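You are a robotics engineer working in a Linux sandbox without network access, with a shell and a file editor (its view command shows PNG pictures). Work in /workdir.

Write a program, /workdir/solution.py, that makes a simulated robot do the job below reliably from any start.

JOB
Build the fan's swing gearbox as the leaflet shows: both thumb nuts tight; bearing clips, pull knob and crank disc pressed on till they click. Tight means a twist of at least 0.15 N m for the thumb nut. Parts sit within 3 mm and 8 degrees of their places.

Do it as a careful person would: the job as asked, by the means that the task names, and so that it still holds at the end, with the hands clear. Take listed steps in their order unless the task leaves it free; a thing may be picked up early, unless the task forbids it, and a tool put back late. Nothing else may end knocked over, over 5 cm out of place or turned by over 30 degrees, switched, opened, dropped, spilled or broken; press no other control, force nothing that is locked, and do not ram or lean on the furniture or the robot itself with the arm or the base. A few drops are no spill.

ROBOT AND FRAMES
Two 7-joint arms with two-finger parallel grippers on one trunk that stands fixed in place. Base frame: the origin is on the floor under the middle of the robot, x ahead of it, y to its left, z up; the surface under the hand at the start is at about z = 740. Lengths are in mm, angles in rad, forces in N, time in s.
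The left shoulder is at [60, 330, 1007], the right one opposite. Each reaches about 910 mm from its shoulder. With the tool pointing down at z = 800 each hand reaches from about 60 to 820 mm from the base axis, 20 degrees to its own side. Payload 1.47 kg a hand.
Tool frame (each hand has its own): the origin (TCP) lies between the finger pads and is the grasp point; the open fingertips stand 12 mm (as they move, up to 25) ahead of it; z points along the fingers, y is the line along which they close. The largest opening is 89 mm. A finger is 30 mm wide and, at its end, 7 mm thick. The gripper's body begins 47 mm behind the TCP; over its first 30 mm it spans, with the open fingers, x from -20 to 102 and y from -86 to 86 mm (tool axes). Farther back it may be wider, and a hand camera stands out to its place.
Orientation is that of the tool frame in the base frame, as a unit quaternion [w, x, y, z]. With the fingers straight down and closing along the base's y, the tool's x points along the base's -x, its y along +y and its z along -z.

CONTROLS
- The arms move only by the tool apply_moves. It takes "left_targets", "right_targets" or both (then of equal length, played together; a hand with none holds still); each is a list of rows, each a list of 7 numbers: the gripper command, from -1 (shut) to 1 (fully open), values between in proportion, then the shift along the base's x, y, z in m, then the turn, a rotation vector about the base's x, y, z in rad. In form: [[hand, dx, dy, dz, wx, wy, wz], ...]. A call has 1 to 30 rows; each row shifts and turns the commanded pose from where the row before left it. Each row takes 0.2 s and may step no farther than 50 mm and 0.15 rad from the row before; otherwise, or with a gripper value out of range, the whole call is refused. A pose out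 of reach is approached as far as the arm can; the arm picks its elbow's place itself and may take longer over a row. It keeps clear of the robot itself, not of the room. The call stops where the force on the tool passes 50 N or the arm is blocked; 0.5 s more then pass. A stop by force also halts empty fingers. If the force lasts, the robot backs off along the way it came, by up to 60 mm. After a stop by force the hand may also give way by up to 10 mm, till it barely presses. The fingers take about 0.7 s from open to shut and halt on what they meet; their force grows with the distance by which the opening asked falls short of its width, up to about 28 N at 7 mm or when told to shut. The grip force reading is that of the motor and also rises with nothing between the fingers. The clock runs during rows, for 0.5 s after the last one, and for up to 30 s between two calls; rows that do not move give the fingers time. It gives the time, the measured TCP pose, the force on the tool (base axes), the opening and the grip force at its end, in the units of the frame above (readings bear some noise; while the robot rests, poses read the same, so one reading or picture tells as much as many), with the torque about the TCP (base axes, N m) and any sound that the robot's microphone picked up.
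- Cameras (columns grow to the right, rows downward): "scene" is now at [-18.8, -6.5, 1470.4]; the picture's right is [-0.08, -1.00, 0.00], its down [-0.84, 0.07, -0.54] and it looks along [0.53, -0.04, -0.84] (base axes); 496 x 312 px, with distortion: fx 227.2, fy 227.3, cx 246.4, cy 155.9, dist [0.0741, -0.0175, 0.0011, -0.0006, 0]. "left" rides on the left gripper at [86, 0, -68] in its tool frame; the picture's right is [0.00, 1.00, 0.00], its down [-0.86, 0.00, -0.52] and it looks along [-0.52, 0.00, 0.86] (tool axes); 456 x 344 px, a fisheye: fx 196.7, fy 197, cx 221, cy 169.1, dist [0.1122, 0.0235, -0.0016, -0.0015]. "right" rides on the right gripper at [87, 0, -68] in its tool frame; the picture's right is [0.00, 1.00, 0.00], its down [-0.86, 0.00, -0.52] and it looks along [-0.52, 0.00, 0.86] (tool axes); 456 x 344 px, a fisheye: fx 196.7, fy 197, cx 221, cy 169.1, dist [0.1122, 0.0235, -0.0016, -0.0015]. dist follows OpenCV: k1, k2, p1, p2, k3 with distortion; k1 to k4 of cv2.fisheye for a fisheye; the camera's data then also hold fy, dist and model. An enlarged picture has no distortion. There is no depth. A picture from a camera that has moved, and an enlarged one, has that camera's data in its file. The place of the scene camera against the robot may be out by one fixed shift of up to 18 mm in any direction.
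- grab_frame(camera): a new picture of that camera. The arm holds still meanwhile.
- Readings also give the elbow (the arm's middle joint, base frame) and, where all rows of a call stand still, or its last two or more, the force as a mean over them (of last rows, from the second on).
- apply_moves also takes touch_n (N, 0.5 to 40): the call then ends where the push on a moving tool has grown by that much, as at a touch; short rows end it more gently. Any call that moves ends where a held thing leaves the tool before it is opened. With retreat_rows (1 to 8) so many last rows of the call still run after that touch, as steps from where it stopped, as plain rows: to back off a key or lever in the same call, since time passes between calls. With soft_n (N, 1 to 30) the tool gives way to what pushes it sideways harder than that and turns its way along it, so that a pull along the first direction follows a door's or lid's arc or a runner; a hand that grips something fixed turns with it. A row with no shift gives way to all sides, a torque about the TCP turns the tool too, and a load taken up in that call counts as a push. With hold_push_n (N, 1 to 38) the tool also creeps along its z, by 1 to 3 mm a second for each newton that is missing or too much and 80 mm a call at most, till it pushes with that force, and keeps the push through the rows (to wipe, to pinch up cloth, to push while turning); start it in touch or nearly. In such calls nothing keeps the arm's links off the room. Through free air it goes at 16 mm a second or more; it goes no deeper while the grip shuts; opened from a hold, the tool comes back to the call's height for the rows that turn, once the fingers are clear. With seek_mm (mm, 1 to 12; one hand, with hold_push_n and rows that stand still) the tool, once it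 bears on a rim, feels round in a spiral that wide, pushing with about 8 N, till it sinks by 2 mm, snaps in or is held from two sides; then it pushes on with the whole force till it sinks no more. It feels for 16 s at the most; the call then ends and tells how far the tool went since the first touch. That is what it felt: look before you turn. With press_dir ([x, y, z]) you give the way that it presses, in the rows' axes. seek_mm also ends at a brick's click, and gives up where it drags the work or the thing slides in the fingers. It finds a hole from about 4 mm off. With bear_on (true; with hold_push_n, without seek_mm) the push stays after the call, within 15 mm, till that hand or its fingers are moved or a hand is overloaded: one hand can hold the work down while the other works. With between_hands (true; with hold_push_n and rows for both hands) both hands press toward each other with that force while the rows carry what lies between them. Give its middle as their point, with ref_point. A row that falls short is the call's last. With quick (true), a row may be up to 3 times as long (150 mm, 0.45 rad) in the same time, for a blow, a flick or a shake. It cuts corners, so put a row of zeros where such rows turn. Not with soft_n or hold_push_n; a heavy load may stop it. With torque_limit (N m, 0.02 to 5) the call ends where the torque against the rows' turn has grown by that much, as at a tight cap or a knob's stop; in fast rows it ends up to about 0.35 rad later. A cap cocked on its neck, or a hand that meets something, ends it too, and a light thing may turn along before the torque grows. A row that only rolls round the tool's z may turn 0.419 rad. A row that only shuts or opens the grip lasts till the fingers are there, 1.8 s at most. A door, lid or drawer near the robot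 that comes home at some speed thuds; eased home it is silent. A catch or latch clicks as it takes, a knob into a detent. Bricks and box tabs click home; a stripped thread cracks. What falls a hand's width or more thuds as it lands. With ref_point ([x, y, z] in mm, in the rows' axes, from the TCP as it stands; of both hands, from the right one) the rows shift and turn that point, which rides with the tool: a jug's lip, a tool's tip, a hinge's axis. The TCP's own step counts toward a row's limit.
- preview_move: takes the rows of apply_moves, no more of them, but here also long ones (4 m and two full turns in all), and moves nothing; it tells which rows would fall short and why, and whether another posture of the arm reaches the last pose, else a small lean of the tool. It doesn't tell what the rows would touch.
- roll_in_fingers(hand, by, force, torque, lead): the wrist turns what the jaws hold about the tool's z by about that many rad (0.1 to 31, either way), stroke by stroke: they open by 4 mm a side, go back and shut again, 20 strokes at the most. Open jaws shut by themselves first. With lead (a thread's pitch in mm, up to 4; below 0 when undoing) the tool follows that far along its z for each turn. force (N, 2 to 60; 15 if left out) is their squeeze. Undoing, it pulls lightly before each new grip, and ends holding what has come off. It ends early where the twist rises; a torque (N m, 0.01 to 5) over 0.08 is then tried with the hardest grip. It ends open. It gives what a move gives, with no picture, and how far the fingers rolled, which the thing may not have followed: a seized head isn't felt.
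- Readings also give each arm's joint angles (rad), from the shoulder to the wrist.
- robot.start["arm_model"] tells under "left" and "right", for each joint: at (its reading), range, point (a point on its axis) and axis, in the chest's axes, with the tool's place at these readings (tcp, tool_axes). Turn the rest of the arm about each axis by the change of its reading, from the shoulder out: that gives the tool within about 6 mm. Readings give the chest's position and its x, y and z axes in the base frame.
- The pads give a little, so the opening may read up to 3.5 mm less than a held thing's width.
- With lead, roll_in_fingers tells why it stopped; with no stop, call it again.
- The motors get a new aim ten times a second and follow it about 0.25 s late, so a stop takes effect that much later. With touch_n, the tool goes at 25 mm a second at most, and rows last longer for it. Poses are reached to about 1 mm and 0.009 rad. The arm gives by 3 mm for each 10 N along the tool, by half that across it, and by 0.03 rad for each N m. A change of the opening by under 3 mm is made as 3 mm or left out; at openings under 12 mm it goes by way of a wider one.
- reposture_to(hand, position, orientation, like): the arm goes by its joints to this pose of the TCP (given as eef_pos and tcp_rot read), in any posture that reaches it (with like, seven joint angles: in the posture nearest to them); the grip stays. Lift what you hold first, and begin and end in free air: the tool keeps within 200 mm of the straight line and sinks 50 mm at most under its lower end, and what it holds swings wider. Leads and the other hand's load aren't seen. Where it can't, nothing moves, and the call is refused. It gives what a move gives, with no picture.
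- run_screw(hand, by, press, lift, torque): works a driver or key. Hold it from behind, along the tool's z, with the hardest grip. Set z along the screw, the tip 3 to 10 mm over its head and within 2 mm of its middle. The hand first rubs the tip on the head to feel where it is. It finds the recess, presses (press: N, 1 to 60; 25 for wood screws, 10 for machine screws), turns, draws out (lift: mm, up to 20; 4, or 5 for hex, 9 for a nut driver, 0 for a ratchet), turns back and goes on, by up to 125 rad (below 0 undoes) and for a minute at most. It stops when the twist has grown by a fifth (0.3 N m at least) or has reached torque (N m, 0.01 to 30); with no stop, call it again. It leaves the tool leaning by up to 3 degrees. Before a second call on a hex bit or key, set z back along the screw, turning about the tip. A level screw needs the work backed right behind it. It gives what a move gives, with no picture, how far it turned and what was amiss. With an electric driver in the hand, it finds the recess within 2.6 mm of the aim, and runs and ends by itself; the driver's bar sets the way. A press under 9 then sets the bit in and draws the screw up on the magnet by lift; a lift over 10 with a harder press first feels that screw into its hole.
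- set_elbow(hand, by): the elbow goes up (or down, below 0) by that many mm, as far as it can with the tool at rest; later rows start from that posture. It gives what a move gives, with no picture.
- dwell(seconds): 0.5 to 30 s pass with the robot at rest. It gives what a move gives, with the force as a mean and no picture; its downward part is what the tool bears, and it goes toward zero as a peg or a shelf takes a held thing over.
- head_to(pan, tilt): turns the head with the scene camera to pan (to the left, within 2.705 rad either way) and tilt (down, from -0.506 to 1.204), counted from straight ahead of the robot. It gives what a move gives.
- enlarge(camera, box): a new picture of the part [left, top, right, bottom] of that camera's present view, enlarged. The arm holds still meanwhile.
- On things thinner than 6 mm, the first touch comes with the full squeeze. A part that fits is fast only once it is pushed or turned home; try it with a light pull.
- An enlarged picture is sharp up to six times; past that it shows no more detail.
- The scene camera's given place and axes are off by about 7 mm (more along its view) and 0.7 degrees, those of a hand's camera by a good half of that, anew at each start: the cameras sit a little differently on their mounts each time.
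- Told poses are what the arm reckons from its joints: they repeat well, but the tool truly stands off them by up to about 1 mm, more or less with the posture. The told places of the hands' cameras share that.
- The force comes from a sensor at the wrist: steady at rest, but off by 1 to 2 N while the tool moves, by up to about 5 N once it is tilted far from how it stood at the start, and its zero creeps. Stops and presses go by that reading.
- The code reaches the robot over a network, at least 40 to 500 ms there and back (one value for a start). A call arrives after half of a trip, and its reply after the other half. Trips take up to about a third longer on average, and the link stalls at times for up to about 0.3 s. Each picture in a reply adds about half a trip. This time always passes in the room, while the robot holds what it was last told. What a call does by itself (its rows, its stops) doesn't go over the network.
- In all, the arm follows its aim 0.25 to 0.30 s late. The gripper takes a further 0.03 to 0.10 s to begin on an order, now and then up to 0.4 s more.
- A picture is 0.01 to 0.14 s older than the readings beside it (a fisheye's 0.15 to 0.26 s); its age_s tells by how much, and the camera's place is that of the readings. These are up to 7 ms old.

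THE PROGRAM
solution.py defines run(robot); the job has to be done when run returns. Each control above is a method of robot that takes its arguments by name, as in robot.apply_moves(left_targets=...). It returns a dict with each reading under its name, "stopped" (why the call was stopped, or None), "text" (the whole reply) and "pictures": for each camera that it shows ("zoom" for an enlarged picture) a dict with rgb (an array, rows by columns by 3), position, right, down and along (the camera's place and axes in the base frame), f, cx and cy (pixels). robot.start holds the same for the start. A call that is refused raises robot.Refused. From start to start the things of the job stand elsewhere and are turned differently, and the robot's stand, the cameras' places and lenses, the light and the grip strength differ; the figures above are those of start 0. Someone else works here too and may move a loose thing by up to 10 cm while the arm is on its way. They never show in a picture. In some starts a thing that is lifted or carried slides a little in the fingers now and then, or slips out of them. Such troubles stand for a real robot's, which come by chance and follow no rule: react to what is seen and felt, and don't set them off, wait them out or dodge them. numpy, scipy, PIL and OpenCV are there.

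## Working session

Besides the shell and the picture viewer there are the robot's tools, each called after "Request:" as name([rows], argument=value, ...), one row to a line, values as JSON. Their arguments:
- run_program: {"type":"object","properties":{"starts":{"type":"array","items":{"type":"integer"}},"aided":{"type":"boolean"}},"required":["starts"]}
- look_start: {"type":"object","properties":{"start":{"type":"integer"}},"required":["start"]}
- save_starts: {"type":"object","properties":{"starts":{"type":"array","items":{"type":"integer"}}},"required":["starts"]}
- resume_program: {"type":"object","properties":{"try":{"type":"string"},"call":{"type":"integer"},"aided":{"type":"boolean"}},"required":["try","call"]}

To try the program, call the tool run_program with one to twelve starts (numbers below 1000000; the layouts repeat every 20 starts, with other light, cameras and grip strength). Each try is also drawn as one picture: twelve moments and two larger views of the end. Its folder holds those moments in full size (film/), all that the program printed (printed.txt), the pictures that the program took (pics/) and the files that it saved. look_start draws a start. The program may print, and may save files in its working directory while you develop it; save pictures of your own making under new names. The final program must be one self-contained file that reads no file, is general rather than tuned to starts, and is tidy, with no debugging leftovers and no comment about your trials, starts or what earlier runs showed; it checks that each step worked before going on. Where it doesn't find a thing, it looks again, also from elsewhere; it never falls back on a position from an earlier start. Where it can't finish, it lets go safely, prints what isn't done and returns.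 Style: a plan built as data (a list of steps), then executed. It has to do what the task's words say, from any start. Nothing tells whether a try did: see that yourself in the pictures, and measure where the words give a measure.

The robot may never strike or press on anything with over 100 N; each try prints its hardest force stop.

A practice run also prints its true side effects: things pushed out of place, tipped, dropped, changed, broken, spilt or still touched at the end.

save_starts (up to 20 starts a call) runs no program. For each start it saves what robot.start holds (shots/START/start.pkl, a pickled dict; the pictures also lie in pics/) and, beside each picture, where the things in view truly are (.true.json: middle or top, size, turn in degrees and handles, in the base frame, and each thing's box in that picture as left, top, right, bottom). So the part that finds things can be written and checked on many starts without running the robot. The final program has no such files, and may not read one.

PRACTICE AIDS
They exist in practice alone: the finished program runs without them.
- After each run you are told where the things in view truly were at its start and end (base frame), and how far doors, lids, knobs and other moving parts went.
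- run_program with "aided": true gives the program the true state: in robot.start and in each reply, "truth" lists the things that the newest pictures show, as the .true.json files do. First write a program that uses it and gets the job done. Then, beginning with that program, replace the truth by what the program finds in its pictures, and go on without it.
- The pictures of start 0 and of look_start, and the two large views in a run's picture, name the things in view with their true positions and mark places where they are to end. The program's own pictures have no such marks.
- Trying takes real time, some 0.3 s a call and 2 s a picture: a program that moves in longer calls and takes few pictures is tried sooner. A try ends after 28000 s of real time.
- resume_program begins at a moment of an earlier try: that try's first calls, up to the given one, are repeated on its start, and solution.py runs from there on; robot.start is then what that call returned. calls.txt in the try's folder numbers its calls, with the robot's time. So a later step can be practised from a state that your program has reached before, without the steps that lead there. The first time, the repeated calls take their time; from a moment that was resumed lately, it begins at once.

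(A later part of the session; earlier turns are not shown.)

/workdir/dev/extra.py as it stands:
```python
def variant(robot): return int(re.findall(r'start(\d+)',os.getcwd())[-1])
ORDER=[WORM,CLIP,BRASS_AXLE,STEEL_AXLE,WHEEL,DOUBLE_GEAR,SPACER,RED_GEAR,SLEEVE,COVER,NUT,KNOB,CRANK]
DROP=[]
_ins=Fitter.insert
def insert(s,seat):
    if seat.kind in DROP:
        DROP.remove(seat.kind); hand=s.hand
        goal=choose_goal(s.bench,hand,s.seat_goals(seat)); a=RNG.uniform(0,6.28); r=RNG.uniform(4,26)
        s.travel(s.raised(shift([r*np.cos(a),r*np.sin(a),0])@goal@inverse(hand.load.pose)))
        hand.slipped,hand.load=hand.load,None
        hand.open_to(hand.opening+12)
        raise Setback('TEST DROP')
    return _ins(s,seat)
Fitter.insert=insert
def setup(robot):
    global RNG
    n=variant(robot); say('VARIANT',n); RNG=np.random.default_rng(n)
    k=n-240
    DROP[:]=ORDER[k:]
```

View /workdir/pics/m.png

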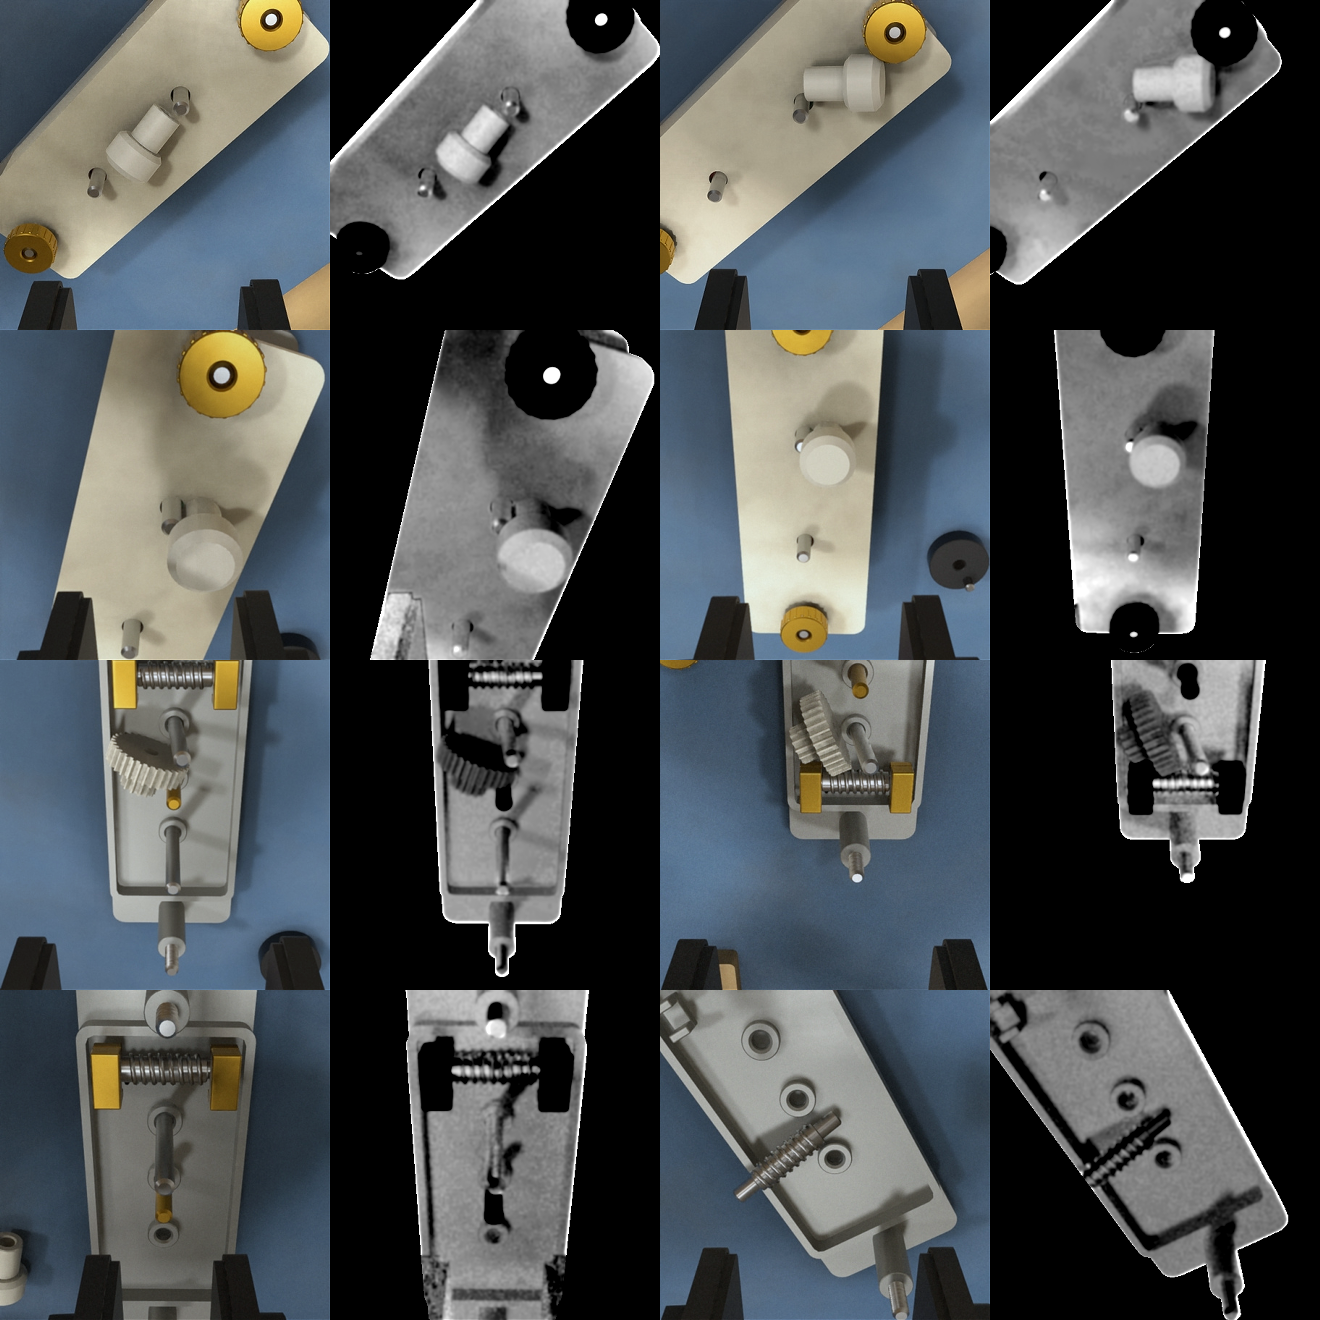

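```bash
cd /workdir && ls && ls runs | tail -15 && wc -l src/*.py && cat dev/build.sh
```

```text
__pycache__
bak
dev
pics
runs
shots
solution.py
src
start0
046_start332
046_start333
046_start334
047_start315
047_start317
047_start319
047_start322
047_start323
047_start324
047_start325
047_start326
047_start327
047_start328
047_start329
047_start331
   120 src/a_base.py
    73 src/b_kin.py
   147 src/c_shape.py
   186 src/d_parts.py
   457 src/e_vision.py
   193 src/f_hand.py
   218 src/g_bench.py
   128 src/h_plan.py
   283 src/i_crew.py
   329 src/j_fit.py
    51 src/y_plan.py
    22 src/z_run.py
  2207 total
#!/bin/bash
# build.sh [clean|extra]
cd /workdir; cat src/*.py > solution.py
[ "$1" = clean ] || cat dev/harness.py >> solution.py
[ "$1" = extra ] && cat dev/extra.py >> solution.py
python3 -m py_compile solution.py
```

```bash
cd /workdir && cat src/e_vision.py
```

```text
# ---------------------------------------------------------------- seeing

@dataclass(eq=False)
class Thing:
    """A part, or anything else that has a shape, where it was last seen."""
    kind: Kind
    pose: np.ndarray

    @property
    def middle(self):
        return carry(self.pose, self.kind.shape.middle)

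    @property
    def points(self):
        return carry(self.pose, self.kind.shape.points)

    @property
    def lowest(self):
        return self.points[:, 2].min()

    @property
    def afloat(self):
        """The height of its lowest point over the board or the table, whichever is nearer."""
        return min((self.lowest - z for z in (TABLE_Z, BOARD_Z)), key=abs)

    def moved(self, by):
        return Thing(self.kind, by @ self.pose)

    def turned(self, by):
        """The thing turned about its middle."""
        return self.moved(with_point_at(by, self.middle, self.middle))

    def set_at(self, place):
        """The thing with its middle over a place, and its lowest point level with it."""
        return self.moved(shift(place - np.r_[self.middle[:2], self.lowest]))

    def distance(self, points, limit):
        return self.kind.shape.distance(carry(inverse(self.pose), points), limit)

    def hides(self, points, eye):
        back = inverse(self.pose)
        return self.kind.shape.hides(carry(back, points), carry(back, eye))


BOARD_BLUE = np.array([0.79, 1.0, 1.23])
FAINT_EDGE = 0.03
TOOTH_BLUR = 1.1


def ramp(values, zero, one):
    return np.clip((values - zero) / (one - zero), 0, 1)


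def likeness(rgb, colour):
    """How well each pixel fits a colour, from 0 to 1."""
    red, green, blue = np.moveaxis(np.log(rgb + 6), -1, 0)
    warmth, lime, light = red - blue, green - (red + blue) / 2, rgb[..., 1]
    neutral = ramp(warmth, -0.26, -0.12) * ramp(warmth, 0.44, 0.3) * ramp(np.abs(lime), 0.2, 0.1)
    yellow = ramp(lime, 0.11, 0.2) * ramp(warmth, 0.1, 0.4)
    return {
        "blue": lambda: ramp(warmth, -0.1, -0.22) * ramp(light, 20, 40),
        "green": lambda: ramp(lime - 0.4 * np.maximum(warmth, 0), 0.12, 0.3),
        "red": lambda: ramp(lime, -0.05, -0.18) * ramp(warmth, 0.1, 0.4),
        "yellow": lambda: yellow,
        "brass": lambda: np.maximum(yellow, 0.7 * ramp(light, 225, 250)),
        "white": lambda: neutral * ramp(light, 40, 110),
        "grey": lambda: neutral * ramp(light, 25, 55),
        "black": lambda: np.maximum(neutral * ramp(light, 150, 100), ramp(light, 45, 25)),
    }[colour]()


def sample(image, pixels):
    """The image's values at a two-dimensional array of pixel positions; zero outside."""
    return cv2.remap(image, pixels.astype(np.float32), None, cv2.INTER_LINEAR)


def edge_tensor(rgb, blur):
    """For each pixel its squared relative contrast, as a vector at twice the gradient's angle and as a number."""
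    smooth = cv2.GaussianBlur(rgb, (0, 0), blur)
    dx, dy = cv2.Sobel(smooth, -1, 1, 0), cv2.Sobel(smooth, -1, 0, 1)
    xx, xy, yy = [cv2.transform(product, np.ones((1, 3))) for product in (dx * dx, dx * dy, dy * dy)]
    light = cv2.GaussianBlur(smooth[..., 1], (0, 0), 3 * blur) + 50
    return np.dstack([xx - yy, 2 * xy, xx + yy]) * ((blur ** 2 + 1) / 64 / light[..., None] ** 2)


def doubled(normals):
    return np.c_[normals[:, 0] ** 2 - normals[:, 1] ** 2, 2 * normals[:, 0] * normals[:, 1]]


def camera_pose(picture):
    return shift(picture["position"]) @ turn(rotvec(np.column_stack([picture[k] for k in ("right", "down", "along")])))


class View:
    """A picture without distortion, the pose of the camera that took it, and the things that may block its sight."""

    def __init__(self, picture, correction=np.eye(4), gains=1.0, screens=()):
        self.rgb = (picture["rgb"] * gains).astype(np.float32)
        self.focal = picture["f"]
        self.centre = np.array([picture["cx"], picture["cy"]])
        self.size = np.array(self.rgb.shape[1::-1])
        self.pose = camera_pose(picture) @ correction
        self.eye = self.pose[:3, 3]
        self.screens = list(screens)
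        self.emphasis = (1, 1)
        self.heeded = np.ones(self.rgb.shape[:2], np.float32)
        self.maps = {}

    def project(self, points):
        local = (points - self.eye) @ self.pose[:3, :3]
        return self.centre + self.focal * local[..., :2] / np.maximum(local[..., 2:], 1)

    def on_level(self, pixels, z):
        """Where the rays of pixels come to a height."""
        rays = (pixels - self.centre) / self.focal @ self.pose[:3, :2].T + self.pose[:3, 2]
        return self.eye + rays * (z - self.eye[2]) / np.minimum(rays[..., 2:], -1e-3)

    def scale(self, point):
        """Pixels for each mm at a point."""
        return self.focal / max((point - self.eye) @ self.pose[:3, 2], 30)

    def shows(self, points, margin=3):
        pixels = self.project(points)
        return ((pixels > margin) & (pixels < self.size - margin)).all(-1)

    def map(self, function, argument):
        """A function of the whole picture, worked out once."""
        if (function, argument) not in self.maps:
            self.maps[function, argument] = function(self.rgb, argument)
        return self.maps[function, argument]

    def features(self, colour, zoom):
        """The picture shrunk by zoom, as edge directions and likeness to a colour."""
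        smooth = cv2.GaussianBlur(np.dstack([self.rgb, self.map(likeness, colour), self.heeded]), (0, 0), 0.45 / zoom)
        small = cv2.warpAffine(smooth, np.eye(2, 3) * zoom, (self.size * zoom).astype(int).tolist())
        tensor = edge_tensor(small[..., :3], 0.6)
        directions = tensor[..., :2] / (tensor[..., 2:] + (2 * FAINT_EDGE) ** 2)
        return np.dstack([directions * small[..., 4:] ** 4, small[..., 3]])

    def disregard(self, thing):
        """Keeps a known pale thing from being taken for another; on it, patches of strange detail count as pale."""
        outline = Outline(self, thing)
        half = outline.normals[:, ::-1] * [-1, 1] * outline.lengths[:, None] * outline.scale / 2
        ends = np.round(np.stack([outline.pixels - half, outline.pixels + half], 1)).astype(np.int32)
        cv2.polylines(self.heeded, ends, False, 0, 1 + int(1.6 * outline.scale))
        energy = self.map(edge_tensor, 1)[..., 2]
        detail, weight = [cv2.GaussianBlur(layer * self.heeded, (0, 0), 0.8 * outline.scale)
                          for layer in (energy / (energy + (1.5 * FAINT_EDGE) ** 2), 1)]
        disc = cv2.getStructuringElement(cv2.MORPH_ELLIPSE, (int(2.5 * outline.scale) * 2 + 1,) * 2)
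        patches = cv2.morphologyEx(ramp(detail / (weight + 0.15), 0.3, 0.55), cv2.MORPH_OPEN, disc)
        for colour in ("grey", "white"):
            self.maps[likeness, colour] = np.where(self.silhouette(thing), patches,
                                                   likeness(self.rgb, colour) * self.heeded)

    def silhouette(self, thing):
        body = np.zeros(self.size[::-1], np.uint8)
        for hull in thing.kind.shape.hulls:
            corners = np.clip(self.project(carry(thing.pose, hull)), -2000, 2000)
            cv2.fillConvexPoly(body, cv2.convexHull(np.round(corners).astype(np.int32)), 1)
        return body


class Outline:
    """Those edges of a thing that a view should show. On the silhouette the normals point outward."""

    def __init__(self, view, thing):
        self.view = view
        self.colour = thing.kind.colour
        self.scale = view.scale(thing.middle)
        rows = thing.kind.shape.edges(carry(inverse(thing.pose), view.eye))
        points = carry(thing.pose, rows[:, :3])
        keep = np.flatnonzero(view.shows(points) & (sample(view.heeded, view.project(points)[None])[0] > 0.5))
        for screen in [thing] + view.screens:
            keep = keep[~screen.hides(points[keep], view.eye)]
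        self.points, self.soft = points[keep], rows[keep, 6] > 0
        self.pixels = view.project(self.points)
        along = view.project(self.points + 0.1 * rows[keep, 3:6] @ thing.pose[:3, :3].T) - self.pixels
        self.normals = unit(along[:, ::-1] * [-1, 1])
        self.lengths = 10 * norm(along) / self.scale * norm(self.normals * view.emphasis)
        self.outer = np.zeros(len(keep), bool)
        if len(keep):
            sides = np.outer(1.6 + 0.7 * self.scale * self.soft, [-1, 1])
            before, behind = self.across(view.silhouette(thing), sides).T
            self.normals[behind > before] *= -1
            self.outer = behind != before

    def across(self, image, steps):
        return sample(image, self.pixels[:, None] + self.normals[:, None] * steps[..., None])

    def edges(self, reach):
        """The edges met along each normal within a reach in mm: their offsets, their strengths from 0 to 1,
        and how far the part's colour ends at them."""
        stride = max(0.7, reach * self.scale / 25)
        steps = np.arange(-int(reach * self.scale / stride) - 3, int(reach * self.scale / stride) + 4) * stride
        tensor = self.across(self.view.map(edge_tensor, 1), steps)
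        if self.soft.any():
            blurred = self.view.map(edge_tensor, max(1, round(TOOTH_BLUR * self.scale)))
            tensor[self.soft] = self.across(blurred, steps)[self.soft]
        along_normal = (tensor[..., :2] * doubled(self.normals)[:, None]).sum(2)
        contrast = np.sqrt(np.maximum(along_normal - 0.3 * tensor[..., 2], 0))
        before, at, after = contrast[:, :-2], contrast[:, 1:-1], contrast[:, 2:]
        peak = (at > before) & (at >= after)
        offsets = steps[1:-1] + peak * stride / 2 * (after - before) / np.maximum(2 * at - before - after, 1e-9)
        apart = 1 + self.scale * (0.5 + 0.7 * self.soft[:, None])
        colour = self.view.map(likeness, self.colour)
        inside, outside = [self.across(colour, offsets + side * apart) for side in (-1, 1)]
        return offsets / self.scale, peak * at ** 2 / (at ** 2 + FAINT_EDGE ** 2), inside - outside

    def slack(self):
        """How far an edge may lie off its stroke, in mm."""
        return (0.2 + 0.7 / self.scale + 0.4 * self.soft)[:, None]


def evidence(thing, views):
    """The share of the thing's edges that the views show, that of its silhouette's colour, and the edges' length."""
    sums = np.array([0, 5.0, 0, 5.0])
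    for outline in (Outline(view, thing) for view in views):
        if len(outline.points):
            offsets, strengths, contrast = outline.edges(1.5)
            met = (strengths * np.exp(-0.5 * (offsets / outline.slack()) ** 2)).max(1)
            rim = outline.lengths * outline.outer
            sums += met @ outline.lengths, outline.lengths.sum(), contrast[:, offsets.shape[1] // 2] @ rim, rim.sum()
    return sums[0] / sums[1], sums[2] / sums[3], sums[1]


def refine(thing, views, spread, reach, axes=np.eye(4)):
    """The thing moved so that its outline lies on the edges found within reach (mm) of it.

    spread is how far it may be expected to shift along the three axes, and to turn about them.
    """
    frame = with_point_at(axes, 0 * X, thing.middle)
    local = inverse(frame) @ thing.pose
    moved = np.zeros(6)
    for span in sorted({reach, max(reach / 2, 1), 1}, reverse=True):
        rows = []
        for outline in (Outline(view, thing) for view in views):
            if len(outline.points):
                moves = outline.view.project(outline.points + 0.01 * frame[:3, :3].T[:, None]) - outline.pixels
                slopes = (moves * outline.normals).sum(2).T / (0.01 * outline.scale)
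                slopes = np.c_[slopes, np.cross(carry(inverse(frame), outline.points), slopes)] * spread
                offsets, strengths, contrast = outline.edges(span + 0.3)
                strengths[outline.outer] *= 0.4 + 2 * np.maximum(contrast[outline.outer], 0)
                rows.append((slopes, offsets, strengths, outline.slack(), outline.lengths[:, None]))
        step = np.zeros(6)
        for blur in span * np.geomspace(0.5, 0.1, 5):
            matrix, pull = np.eye(6), -moved
            for slopes, offsets, strengths, slack, lengths in rows:
                misses = offsets - (slopes @ step)[:, None]
                shares = strengths * np.exp(-0.5 * misses ** 2 / (blur ** 2 + 0.6 * slack ** 2))
                shares *= 0.5 * lengths / ((shares.sum(1, keepdims=True) + 0.2) * slack ** 2)
                matrix += slopes.T * shares.sum(1) @ slopes
                pull += slopes.T @ (shares * offsets).sum(1)
            step = np.linalg.solve(matrix, pull)
        moved += step
        frame = frame @ shift((step * spread)[:3]) @ turn((step * spread)[3:])
        thing = Thing(thing.kind, frame @ local)
    return thing


def stencil(outline, zoom):
    """Weights for the edge directions and the colour along an outline in its view shrunk by zoom, and their corner."""
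    pixels = outline.pixels * zoom
    corner = np.floor(pixels.min(0)) - 3
    weights = np.zeros((*(pixels.max(0) - corner + 4).astype(int)[::-1], 3), np.float32)

    def add(layers, side, values):
        columns, rows = np.round(pixels - corner + side * outline.normals).astype(int).T
        np.add.at(weights[..., layers], (rows, columns), values)
    add(slice(2), 0, doubled(outline.normals) * outline.lengths[:, None])
    add(2, -1.6, outline.lengths * outline.outer)
    add(2, 1.6, -outline.lengths * outline.outer)
    return weights, corner


def search(kind, views, poses, offsets, grain):
    """Scores each pose at the best of the offsets. Gives (score, thing) pairs, the best first."""
    middle = Thing(kind, poses[0]).middle
    layers = []
    for view in views:
        zoom = min(1.0, 1 / (grain * view.scale(middle)))
        shifts = np.round((view.project(middle + offsets) - view.project(middle)) * zoom).astype(int)
        layers.append((view, zoom, view.features(kind.colour, zoom), shifts.min(0), shifts - shifts.min(0)))
    found = []
    for pose in poses:
        total, length = np.zeros(len(offsets)), 20
        for view, zoom, features, first, shifts in layers:
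            outline = Outline(view, Thing(kind, pose))
            if len(outline.points):
                weights, corner = stencil(outline, zoom)
                size = (weights.shape[1::-1] + shifts.max(0)).tolist()
                window = cv2.warpAffine(features, np.c_[np.eye(2), -corner - first], size, flags=cv2.INTER_NEAREST)
                total += cv2.matchTemplate(window, weights, cv2.TM_CCORR)[shifts[:, 1], shifts[:, 0]]
                length += outline.lengths.sum()
        found.append((total.max() / length ** 0.5, Thing(kind, shift(offsets[total.argmax()]) @ pose)))
    return sorted(found, key=lambda pair: -pair[0])


@lru_cache(maxsize=None)
def stances(kind, leaning):
    """The ways a part can be turned when it lies flat, or, if leaning, at all."""
    slender = np.median(np.ptp(kind.shape.box, axis=0)) < 0.5 * kind.shape.reach
    spacing = (12 if slender else 26) * DEG if leaning else min(18 * DEG, 4.5 / kind.shape.reach ** 0.9)
    ups = list(kind.ups)
    if leaning:
        ups += list(unit(grid((3, 3, 3), 1) + 1e-3)) + list(carry(turn(Y * spacing), Z) @ SPINS[:, :3, :3])
    kept = np.zeros((0, 4, 4))
    for up, yaw in itertools.product(ups, np.linspace(0, 2 * np.pi, 2 * int(np.pi / spacing), endpoint=False)):
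        pose = turn(Z * yaw) @ swing(up, Z)
        if (kind.misfit(kept, pose) > 0.9 * spacing).all():
            kept = np.r_[kept, [pose]]
    return kept


def highest_scoring(pairs):
    return max(pairs, key=lambda pair: pair[0], default=(0, None))


def merit(thing, views):
    """How well the views bear a thing out: the more edges the better, where it is there at all."""
    edges, colour, length = evidence(thing, views)
    return (edges + 0.5 * colour - 0.4) * length ** 0.5


def borne_out(thing, views, strictness=1.0):
    edges, colour, length = evidence(thing, views)
    plain_by_edges = edges > 0.62 * strictness and edges * length > 5 * thing.kind.shape.reach
    return (length > max(1.3 * thing.kind.shape.reach, 22) and (colour > 0.25 * strictness or plain_by_edges)
            and edges + 0.5 * colour > thing.kind.least_clarity * strictness)


def explained(thing, views, others):
    """Whether a fit mostly covers what known things of its colour already account for."""
    twins = [other for other in others if other.kind.colour == thing.kind.colour]
    return all(np.count_nonzero(body * sum(map(view.silhouette, twins))) > 0.5 * body.sum()
               for view in views for body in [view.silhouette(thing)])


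def grounded(thing, views, give):
    """The thing fitted again, its foot on the board or the table if it is that low; give is how far it may tip."""
    ray = thing.middle - views[0].eye
    low = thing.afloat < 4.5
    start = thing.moved(shift(-ray / ray[2] * thing.afloat * low))
    return refine(start, views, [2, 2, 0.02 if low else 2, give, give, 0.1], 1 + 2 * thing.kind.grain)


def settled(thing, views):
    """The ways to take a fit, each with its likelihood: as leaning, and as lying flat if it nearly does."""
    up = max((thing.pose[:3, :3] @ same[:3, :3] @ up for same in thing.kind.symmetries for up in thing.kind.ups),
             key=lambda axis: axis[2])
    if angle_between(up, Z) * thing.kind.shape.reach > 2:
        yield 0.85 - 0.08 * (thing.kind.lean(thing.pose) > 100 * DEG), squared_up(grounded(thing, views, 0.1))
    if angle_between(up, Z) < 13 * DEG:
        flat = grounded(thing.turned(swing(up, Z)), views, 0)
        if not 0.5 < abs(flat.afloat) < 4:
            yield 1 - 0.05 * (flat.kind.lean(flat.pose) > 0.1) - 0.08 * (flat.afloat > 1), flat


def squared_up(thing):
    """A round part turned about its own axis so that its x or z axis points up as far as it can."""
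    axis = thing.kind.round_about
    if axis is None or abs(thing.pose[2, :3] @ axis) > 0.9999:
        return thing
    up = thing.pose[2, :3]
    return Thing(thing.kind, thing.pose @ turn(Z * heading(up) if axis[2] else Y * np.arctan2(up[0], up[2])))


def lookalikes(thing):
    """Poses in which a part looks much the same: tipped a little about its top or its lower half, or spun."""
    upmost = np.abs(thing.pose[2, :3]).argmax()
    up = thing.pose[:3, upmost] * np.sign(thing.pose[2, upmost])
    top, low = thing.middle + np.outer([0.5, -0.2], up) * np.ptp(thing.kind.shape.box[:, upmost])
    turns = [(way * angle, pivot) for way in SPINS[::3, :3, 0] for angle in (0.08, 0.2) for pivot in (top, low)]
    turns += [(up * angle, top) for angle in np.arange(0, 360, 8) * DEG if thing.kind.round_about is None]
    return [thing.moved(with_point_at(turn(vector), pivot, pivot)) for vector, pivot in turns]


def locate(kind, views, place, radius, highest, possible, slopes=()):
    """The best possible fit of a loose part near a place, with its score.

    highest is how high its foot may be, and slopes are turns by which it is likely to be tipped there.
    """
    best = {}

    def try_from(starts, reach=3 * kind.grain):
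        for start in starts:
            free = squared_up(refine(start, views, [3, 3, 3, 0.2, 0.2, 0.2], reach))
            for odds, fit in [*settled(free, views), *settled(start, views)]:
                sort = odds < 0.86, round(kind.lean(fit.pose) / (90 * DEG) - 0.15)
                if possible(fit):
                    best[sort] = highest_scoring([best.get(sort, (0, None)), (odds * merit(fit, views), fit)])
        return highest_scoring(best.values())

    small = kind.shape.reach < 40
    score, thing = 0, None
    level_stances = stances(kind, False)
    rounds = [level_stances, level_stances]
    if small:
        rounds += [stances(kind, True), [slope @ stance for slope in slopes for stance in level_stances]]
    for number, turns in enumerate(filter(len, rounds)):
        centre, span = (thing.middle, radius / 2) if number == 1 and thing else (place, radius)
        offsets, scored = grid((span, span, 9), 1.2 * kind.grain), []
        for level in np.arange(TABLE_Z + 7, highest, 14):
            poses = [Thing(kind, stance).set_at(np.r_[centre[:2], level]).pose for stance in turns]
            scored += search(kind, views, poses, offsets, kind.grain)
        ranked = [start for _, start in sorted(scored, key=lambda pair: -pair[0])]
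        score, thing = try_from([*itertools.islice(filter(possible, ranked), 4)]
                                + [start for start in ranked if start.pose[2, 2] > 0.7][:3])
    tried = []
    for sort in list(best) * 3 if small else ():
        if best[sort][0] > max(0.65 * score, 3) and best[sort][1] not in tried:
            tried.append(best[sort][1])
            score, thing = try_from(sorted(lookalikes(tried[-1]), key=lambda start: -merit(start, views))[:4], 1.5)
    return score, thing


def track(thing, views, radius, spread=(2, 2, 0, 0, 0, 0.1)):
    """A thing found again where it was or, if that fits clearly better, after a slide of up to radius."""
    stayed = refine(thing, views, spread, 2)
    grain = thing.kind.grain
    start = search(thing.kind, views, [thing.pose], grid((radius, radius, 0), grain / 1.5), grain)[0][1]
    if norm(start.middle - stayed.middle) < grain + 0.5:
        return stayed
    slid = refine(start, views, spread, 2.5 * grain)
    return slid if 0.82 * merit(slid, views) > merit(stayed, views) else stayed


def turned_to_pin(thing, views):
    """The crank disc turned to where the views show its pin, if that is clearly elsewhere; other parts as they are."""
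    if thing.kind is not CRANK:
        return thing
    poses = [thing.pose @ turn(Z * angle) for angle in np.arange(-60, 61) * DEG]
    scores = np.array([evidence(Thing(CRANK_PIN, pose), views)[0] for pose in poses])
    return Thing(CRANK, poses[scores.argmax()]) if scores.max() > max(scores[60] + 0.15, 0.42) else thing


def in_fingers(held, view, pads):
    """A held part fitted as it was or, if that fits clearly better, after a slide and a turn between the pads.

    One view cannot tell how far away a small part is, so the fit only moves it across the line of sight.
    """
    kind = held.kind
    view.emphasis = (0.15, 1)
    ray = (held.middle - view.eye) @ pads[:3, :3]
    axes = pads @ turn(Y * np.arctan2(ray[0], ray[2]))
    stayed = refine(held, [view], [0.5, 0.1, 0, 0, 0.002, 0], 1.5, axes)
    poses = [pads @ turn(Y * pitch) @ inverse(pads) @ held.pose for pitch in np.arange(-30, 31, 3) * DEG]
    poses = [held.pose] + [pose for pose in poses if kind.misfit(pose, held.pose) > DEG]
    offsets = np.outer(np.linspace(-1.5, 1.5, 7), pads[:3, 2])
    ranked = sorted((pair for slide in range(-3, 13, 3)
                     for pair in search(kind, [view], shift(pads[:3, 2] * slide) @ poses, offsets, kind.grain)),
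                    key=lambda pair: -pair[0])
    slid = [refine(start, [view], [1, 0.1, kind is COVER, 0, 0.05, 0], 1.5, axes) for _, start in ranked[:5]]
    best = max([stayed] + slid, key=lambda fit: evidence(fit, [view])[0] + 0.17 * (fit is stayed))
    view.emphasis = (1, 1)
    return turned_to_pin(best, [view])
```

```bash
cd /workdir && cat src/i_crew.py
```

```text
# ---------------------------------------------------------------- getting about and finding things

class Scout:
    """Moves the hands over the table, one at a time, and keeps the bench's record up to date."""

    def __init__(self, robot):
        self.robot = robot
        self.sounds = []
        self.hands = [Hand(robot, side, self.sounds) for side in ("left", "right")]
        self.hand = self.hands[0]
        self.bench = None
        self.surveys = 0
        self.last_place = None

    @contextmanager
    def trying(self, words):
        """Reports a setback, and lets the work go on."""
        try:
            yield
        except (Setback, self.robot.Refused) as setback:
            print(f"Trying to {words}: {setback}.")

    def get_ready(self):
        """Parks the arms, finds the board and the case, and calibrates the hands' cameras on the case."""
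        for hand in self.hands:
            above = upright(hand.aim, max(hand.aim[2, 3], hand.parking[2, 3]))
            hand.move(line(hand.aim, above, 40) + line(above, hand.parking, 45, hand.sweep_to(hand.parking)))
        self.bench = overview(self.robot)
        for hand in self.hands:
            self.calibrate(hand)
        self.survey()

    def use(self, hand):
        """Makes a hand the working one, and parks the other."""
        if hand is not self.hand:
            self.travel(self.hand.parking)
            self.hand = hand

    def balls(self):
        """The working hand with its load."""
        balls = hand_balls(round(self.hand.opening))
        if self.hand.load:
            points = self.hand.load.points[::3]
            balls = np.r_[balls, np.c_[points, np.zeros(len(points))]]
        return balls

    def cruising_height(self, tool):
        """The height of the TCP at which the hand and its load pass over everything, tilted or not."""
        balls = self.balls()
        tilts = line(upright(tool, tool[2, 3]), tool, 50) + [upright(tool, 0)]
        return self.bench.tallest() + 12 - min((balls[:, :3] @ pose[2, :3] - balls[:, 3]).min() for pose in tilts)

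    def raised(self, tool, extra=0.0):
        return shift(Z * max(self.cruising_height(tool) + extra - tool[2, 3], 0)) @ tool

    def way_to(self, goal):
        """Up, across with the tool pointing down, and down to a goal; the tool tilts only on the spot."""
        hand = self.hand
        if gap_between(hand.aim, goal) < 12:
            return line(hand.aim, goal, 6)
        stride = 25 if hand.load else 45
        for extra in (0, 40, 90, 150, 230):
            start, end = self.raised(hand.aim, extra), self.raised(goal, extra)
            first, last = levelled(start, hand.shoulder), levelled(end, hand.shoulder)
            legs = [line(start, first, stride), line(first, last, stride, hand.sweep_to(last)), line(last, end, stride)]
            if gap_between(start, end) < 1:
                return line(hand.aim, goal, 20)
            if self.bench.clearance(self.balls(), np.array(sum(legs, []))).min() > 0:
                legs = [line(hand.aim, start, 20), *legs, line(end, goal, 20)]
                return [pose for leg in legs for pose in leg + leg[-1:] * (len(leg) > 1)]
        raise Setback("there is no free way for the hand")

    def travel(self, goal):
        if not (self.hand.move(self.way_to(goal)) and self.hand.straighten()):
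            self.hand.untangle()
            if not self.hand.move(self.way_to(goal)):
                self.hand.fall_short(goal)

    def rise(self):
        self.travel(self.raised(self.hand.aim))

    def stations(self, place, heights, aheads):
        """A hand, and tool poses from which its camera, at one of the heights, has a place the given ways ahead."""
        found, rank = [], 0
        for aside, height, ways in itertools.product((0, 0.7, -0.7), heights, aheads):
            for hand in [self.hand] if self.hand.load else self.hands:
                seen = hand.mount[:3, 3] + [[-way, aside * height, height] for way in ways]
                balls = self.balls() if hand is self.hand else hand_balls(round(hand.opening))
                for spin in () if hand.load_hides(seen) else SPINS:
                    poses = [with_point_at(spin @ attitude(0), point, place) for point in seen]
                    cost = max(map(hand.strain, poses))
                    if cost < 4 and self.bench.clearance(balls, np.array(poses), limit=15).min() > 10:
                        cost += 0.3 * rank + 0.3 * abs(hand.sweep_to(poses[0])) + (hand is not self.hand)
                        found.append((cost, hand, poses))
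            if found and min(cost for cost, _, _ in found) < 1.2 + 0.3 * rank:
                break
            rank += bool(found)
        if not found:
            raise Setback("a place is out of the cameras' reach")
        return min(found, key=lambda choice: choice[0])[1:]

    def views_of(self, place, size, heights, aheads, screens=()):
        hand, poses = self.stations(place, heights, aheads)
        self.use(hand)
        views = []
        for pose in poses:
            self.travel(pose)
            views.append(self.look(place, size, screens))
        return views

    def look(self, place, size, screens=()):
        hand = self.hand
        return hand.look(place, size, [*screens] + ([hand.load.moved(hand.pose)] if hand.load else []))

    def wide_view(self, place, size):
        return self.views_of(np.r_[place[:2], BOARD_Z], size, (330, 280), ([100], [60], [170], [240]))[0]

    def calibrate(self, hand):
        """Works out how a hand's camera really sits, from views of the case all round."""
        bench = self.bench
        self.use(hand)
        for height in (135, 165, 150):
            views, cases = [], []
            for yaw, tilt in ((90, 0), (90, -25), (45, 0), (150, 0), (-150, 0), (-90, 0)):
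                pose = shift(bench.gearbox.pose[:3, 3] + Z * height) @ attitude(hand.sense * yaw * DEG, tilt * DEG)
                if posture(hand.side, pose)[0] > 3 or bench.clearance(self.balls(), pose, limit=25)[0] < 20:
                    continue
                self.travel(pose)
                view = hand.look(carry(bench.gearbox.pose, Z * 15), 200 if views else 240)
                hand.camera.balance(view)
                yaws, radius = ([0], 25) if views else ([0, 3, -3, 177, 180, 183], 40)
                case = loose_fit(bench.gearbox, view, np.array(yaws) * DEG, radius, 1.0)
                if evidence(case, [view])[0] > 0.55:
                    if not views:
                        self.follow_case(case.pose)
                    views.append(view)
                    cases.append(case)
            if len(views) >= 4:
                correction, case, misfit = hand_eye(views, cases)
                if misfit < 0.45:
                    hand.camera.correction = correction
                    self.follow_case(case)
                    return
        raise CannotFinish(f"the {hand.side} camera does not show the gear case clearly")

    def follow_case(self, pose):
        """Takes a better sight of the case as one of the board and the leaflet, too."""
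        bench = self.bench
        slide = shift((pose[:3, 3] - bench.gearbox.pose[:3, 3]) * [1, 1, 0])
        bench.board, bench.leaflet = bench.board.moved(slide), bench.leaflet.moved(slide)
        bench.gearbox.pose = on_board(pose)

    def survey(self, strictness=1.0):
        """Looks over the whole board, each time from other places, and makes a new list of the loose parts."""
        bench = self.bench
        aside = np.array([np.cos(2.4 * self.surveys), np.sin(2.4 * self.surveys), 0]) * 45 * (self.surveys > 0)
        size = 300 if self.surveys else 240
        self.surveys += 1
        views = []
        for row, y in enumerate(np.linspace(-360, 360, 5)):
            for x in (-150, 0, 150)[::(-1) ** row]:
                with self.trying("look over the board"):
                    views.append(self.wide_view(carry(bench.board.pose, [x, y, 0]) + aside, size))
        board = refine(refine(bench.board, views, [5, 5, 0, 0, 0, 0.02], 14), views, [2, 2, 0, 0, 0, 0.01], 3)
        bench.leaflet = bench.leaflet.moved(board.pose @ inverse(bench.board.pose))
        bench.board = board
        bench.loose = []
        self.identify(views, strictness)

    def missing(self):
        """The kinds of which a part is neither fitted, nor held, nor known to lie somewhere."""
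        known = [thing.kind for thing in [*self.bench.fitted.values(), *self.bench.loose, self.hand.load] if thing]
        return [kind for kind in KINDS if known.count(kind) < kind.number]

    def identify(self, views, strictness=1.0):
        """Takes a close look at whatever in the views may be a missing part."""
        for kind in self.missing():
            for place in sightings(self.bench, kind, views)[:7]:
                if kind in self.missing() and all(thing.distance(place[None], 3)[0] > 2 for thing in self.bench.loose):
                    self.inspect(place, kind, strictness=strictness)

    def inspect(self, place, expected, radius=14, strictness=1.0):
        """Looks closely at a place, and records the missing part that lies there, if any."""
        bench, big = self.bench, expected is COVER
        views = []
        with self.trying(f"look for the {expected.name}"):
            views = self.views_of(place, 250 if big else 62 + 2 * radius, (240, 200) if big else (170,),
                                  ([20, 90], [5, 55], [70, 140], [120, 190])[:3 + big], bench.near(place, 45))
        if not views:
            return
        for view in views:
            view.disregard(bench.gearbox)
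        on_gearbox = bench.gearbox.distance(place[None], 9)[0] < 8
        highest, strictness = (bench.tallest(), 0.9 * strictness) if on_gearbox else (BOARD_Z + 6, strictness)
        middle = views[0].project(place + grid((14, 14, 0), 1.0))[None]
        found = []
        for kind in sorted(self.missing(), key=lambda kind: kind is not expected):
            may_be = (kind is COVER) == big and sample(views[0].map(likeness, kind.colour), middle).mean() > 0.05
            if kind is expected or may_be:
                score, thing = locate(kind, views, place, 80 if big else radius, highest, bench.has_room,
                                      bench.slopes(place))
                edges, colour, _ = evidence(thing, views) if thing else (0, 0, 0)
                stands_out = edges > 0.52 if on_gearbox else colour > 0.08
                if stands_out and borne_out(thing, views, strictness) and not explained(thing, views, bench.loose):
                    found.append((score, thing))
                    if kind is expected and borne_out(thing, views, 1.3):
                        break
        if found:
            bench.loose.append(highest_scoring(found)[1])

    def review(self, place):
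        """Brings the record of all that lies round a place up to date."""
        bench = self.bench
        view = self.wide_view(place, 300)
        if view.shows(bench.gearbox.middle, 60):
            self.find_gearbox(view)
        for thing in [thing for thing in bench.loose if view.shows(thing.points).all()]:
            if not borne_out(track(thing, [view], 2), [view], 0.7):
                bench.loose.remove(thing)
        self.identify([view])

    def find_gearbox(self, view):
        """Finds the gearbox again in a view or, failing that, in further views of its surroundings."""
        gearbox = self.bench.gearbox
        seen = track(gearbox, [view], 8)
        for aside in (0 * X, 90 * Y, -90 * Y, 80 * X, -80 * X):
            if not borne_out(seen, [view]):
                view = self.wide_view(gearbox.middle + aside, 380)
                seen = level_fit(gearbox.moved(shift(aside)), view, np.arange(-60, 61, 4) * DEG, 120, 2.0)
        if borne_out(seen, [view]):
            gearbox.pose = seen.pose

    def searches(self, kind):
        """Looks for a part ever more widely, and pauses after each look."""
        yield
        if self.last_place is not None:
            yield self.inspect(self.last_place, kind, 22)
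            yield self.review(self.last_place)
        yield self.survey()
        for x in (-54, -18, 18, 54):
            yield self.inspect(carry(self.bench.gearbox.pose, [x, 0, 15]), kind, 26, 0.95)
        for strictness in (0.9, 0.8):
            yield self.survey(strictness)

    def find(self, kind):
        """The nearest loose part of a kind."""
        for _ in self.searches(kind):
            known = [thing for thing in self.bench.loose if thing.kind is kind]
            if known:
                return min(known, key=lambda thing: norm(thing.middle - self.hand.pose[:3, 3]))
        raise CannotFinish(f"the {kind.name} is nowhere in sight")

    def spot(self, thing, place, tool):
        """Finds a thing again, looking down on a place of it with the hand turned about as in a tool pose."""
        hand = self.hand
        self.last_place = place
        level = self.raised(upright(tool, place[2] + 50))
        choices = []
        for yaw, (x, y) in itertools.product((0, 0.7, -0.7, 1.5, -1.5), ((70, 0), (30, 0), (20, 115), (20, -115))):
            pose = with_point_at(turn(Z * yaw) @ level, [x, y, level[2, 3] - place[2]], place)
            if not hand.load_hides(carry(inverse(pose), [place])) and self.bench.clearance(self.balls(), pose)[0] > 3:
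                choices.append((max(hand.strain(pose), 1.5) + 0.3 * len(choices), pose))
        pose = min(choices + [(12, None)], key=lambda choice: choice[0])[1]
        if pose is None:
            raise Setback(f"there is no good view of the {thing.kind.name}")
        self.travel(pose)
        self.bench.gearbox.pose[2, 3] = BOARD_Z
        self.glance(thing, 7, (2, 2, 0, 0, 0, 0.1))

    def glance(self, thing, radius=3, spread=(0.5, 0.5, 0, 0, 0, 0.02), strictness=0.75):
        """Finds a thing again from where the hand is; the new fit is taken if it is borne out so strictly."""
        bench = self.bench
        view = self.look(thing.middle, 1.9 * thing.kind.shape.reach + 30, bench.near(thing.middle, 45, thing))
        if Outline(view, thing).lengths.sum() < 2.5 * thing.kind.shape.reach and radius < 5:
            return
        seen = track(thing, [view], radius, spread + np.r_[Z, 0 * Z] * 0.05 * (thing is bench.gearbox))
        if not borne_out(seen, [view], 0.75):
            bench.forget(thing)
            raise Setback(f"the {thing.kind.name} is not where it was")
        if borne_out(seen, [view], strictness):
            thing.pose = seen.pose
```

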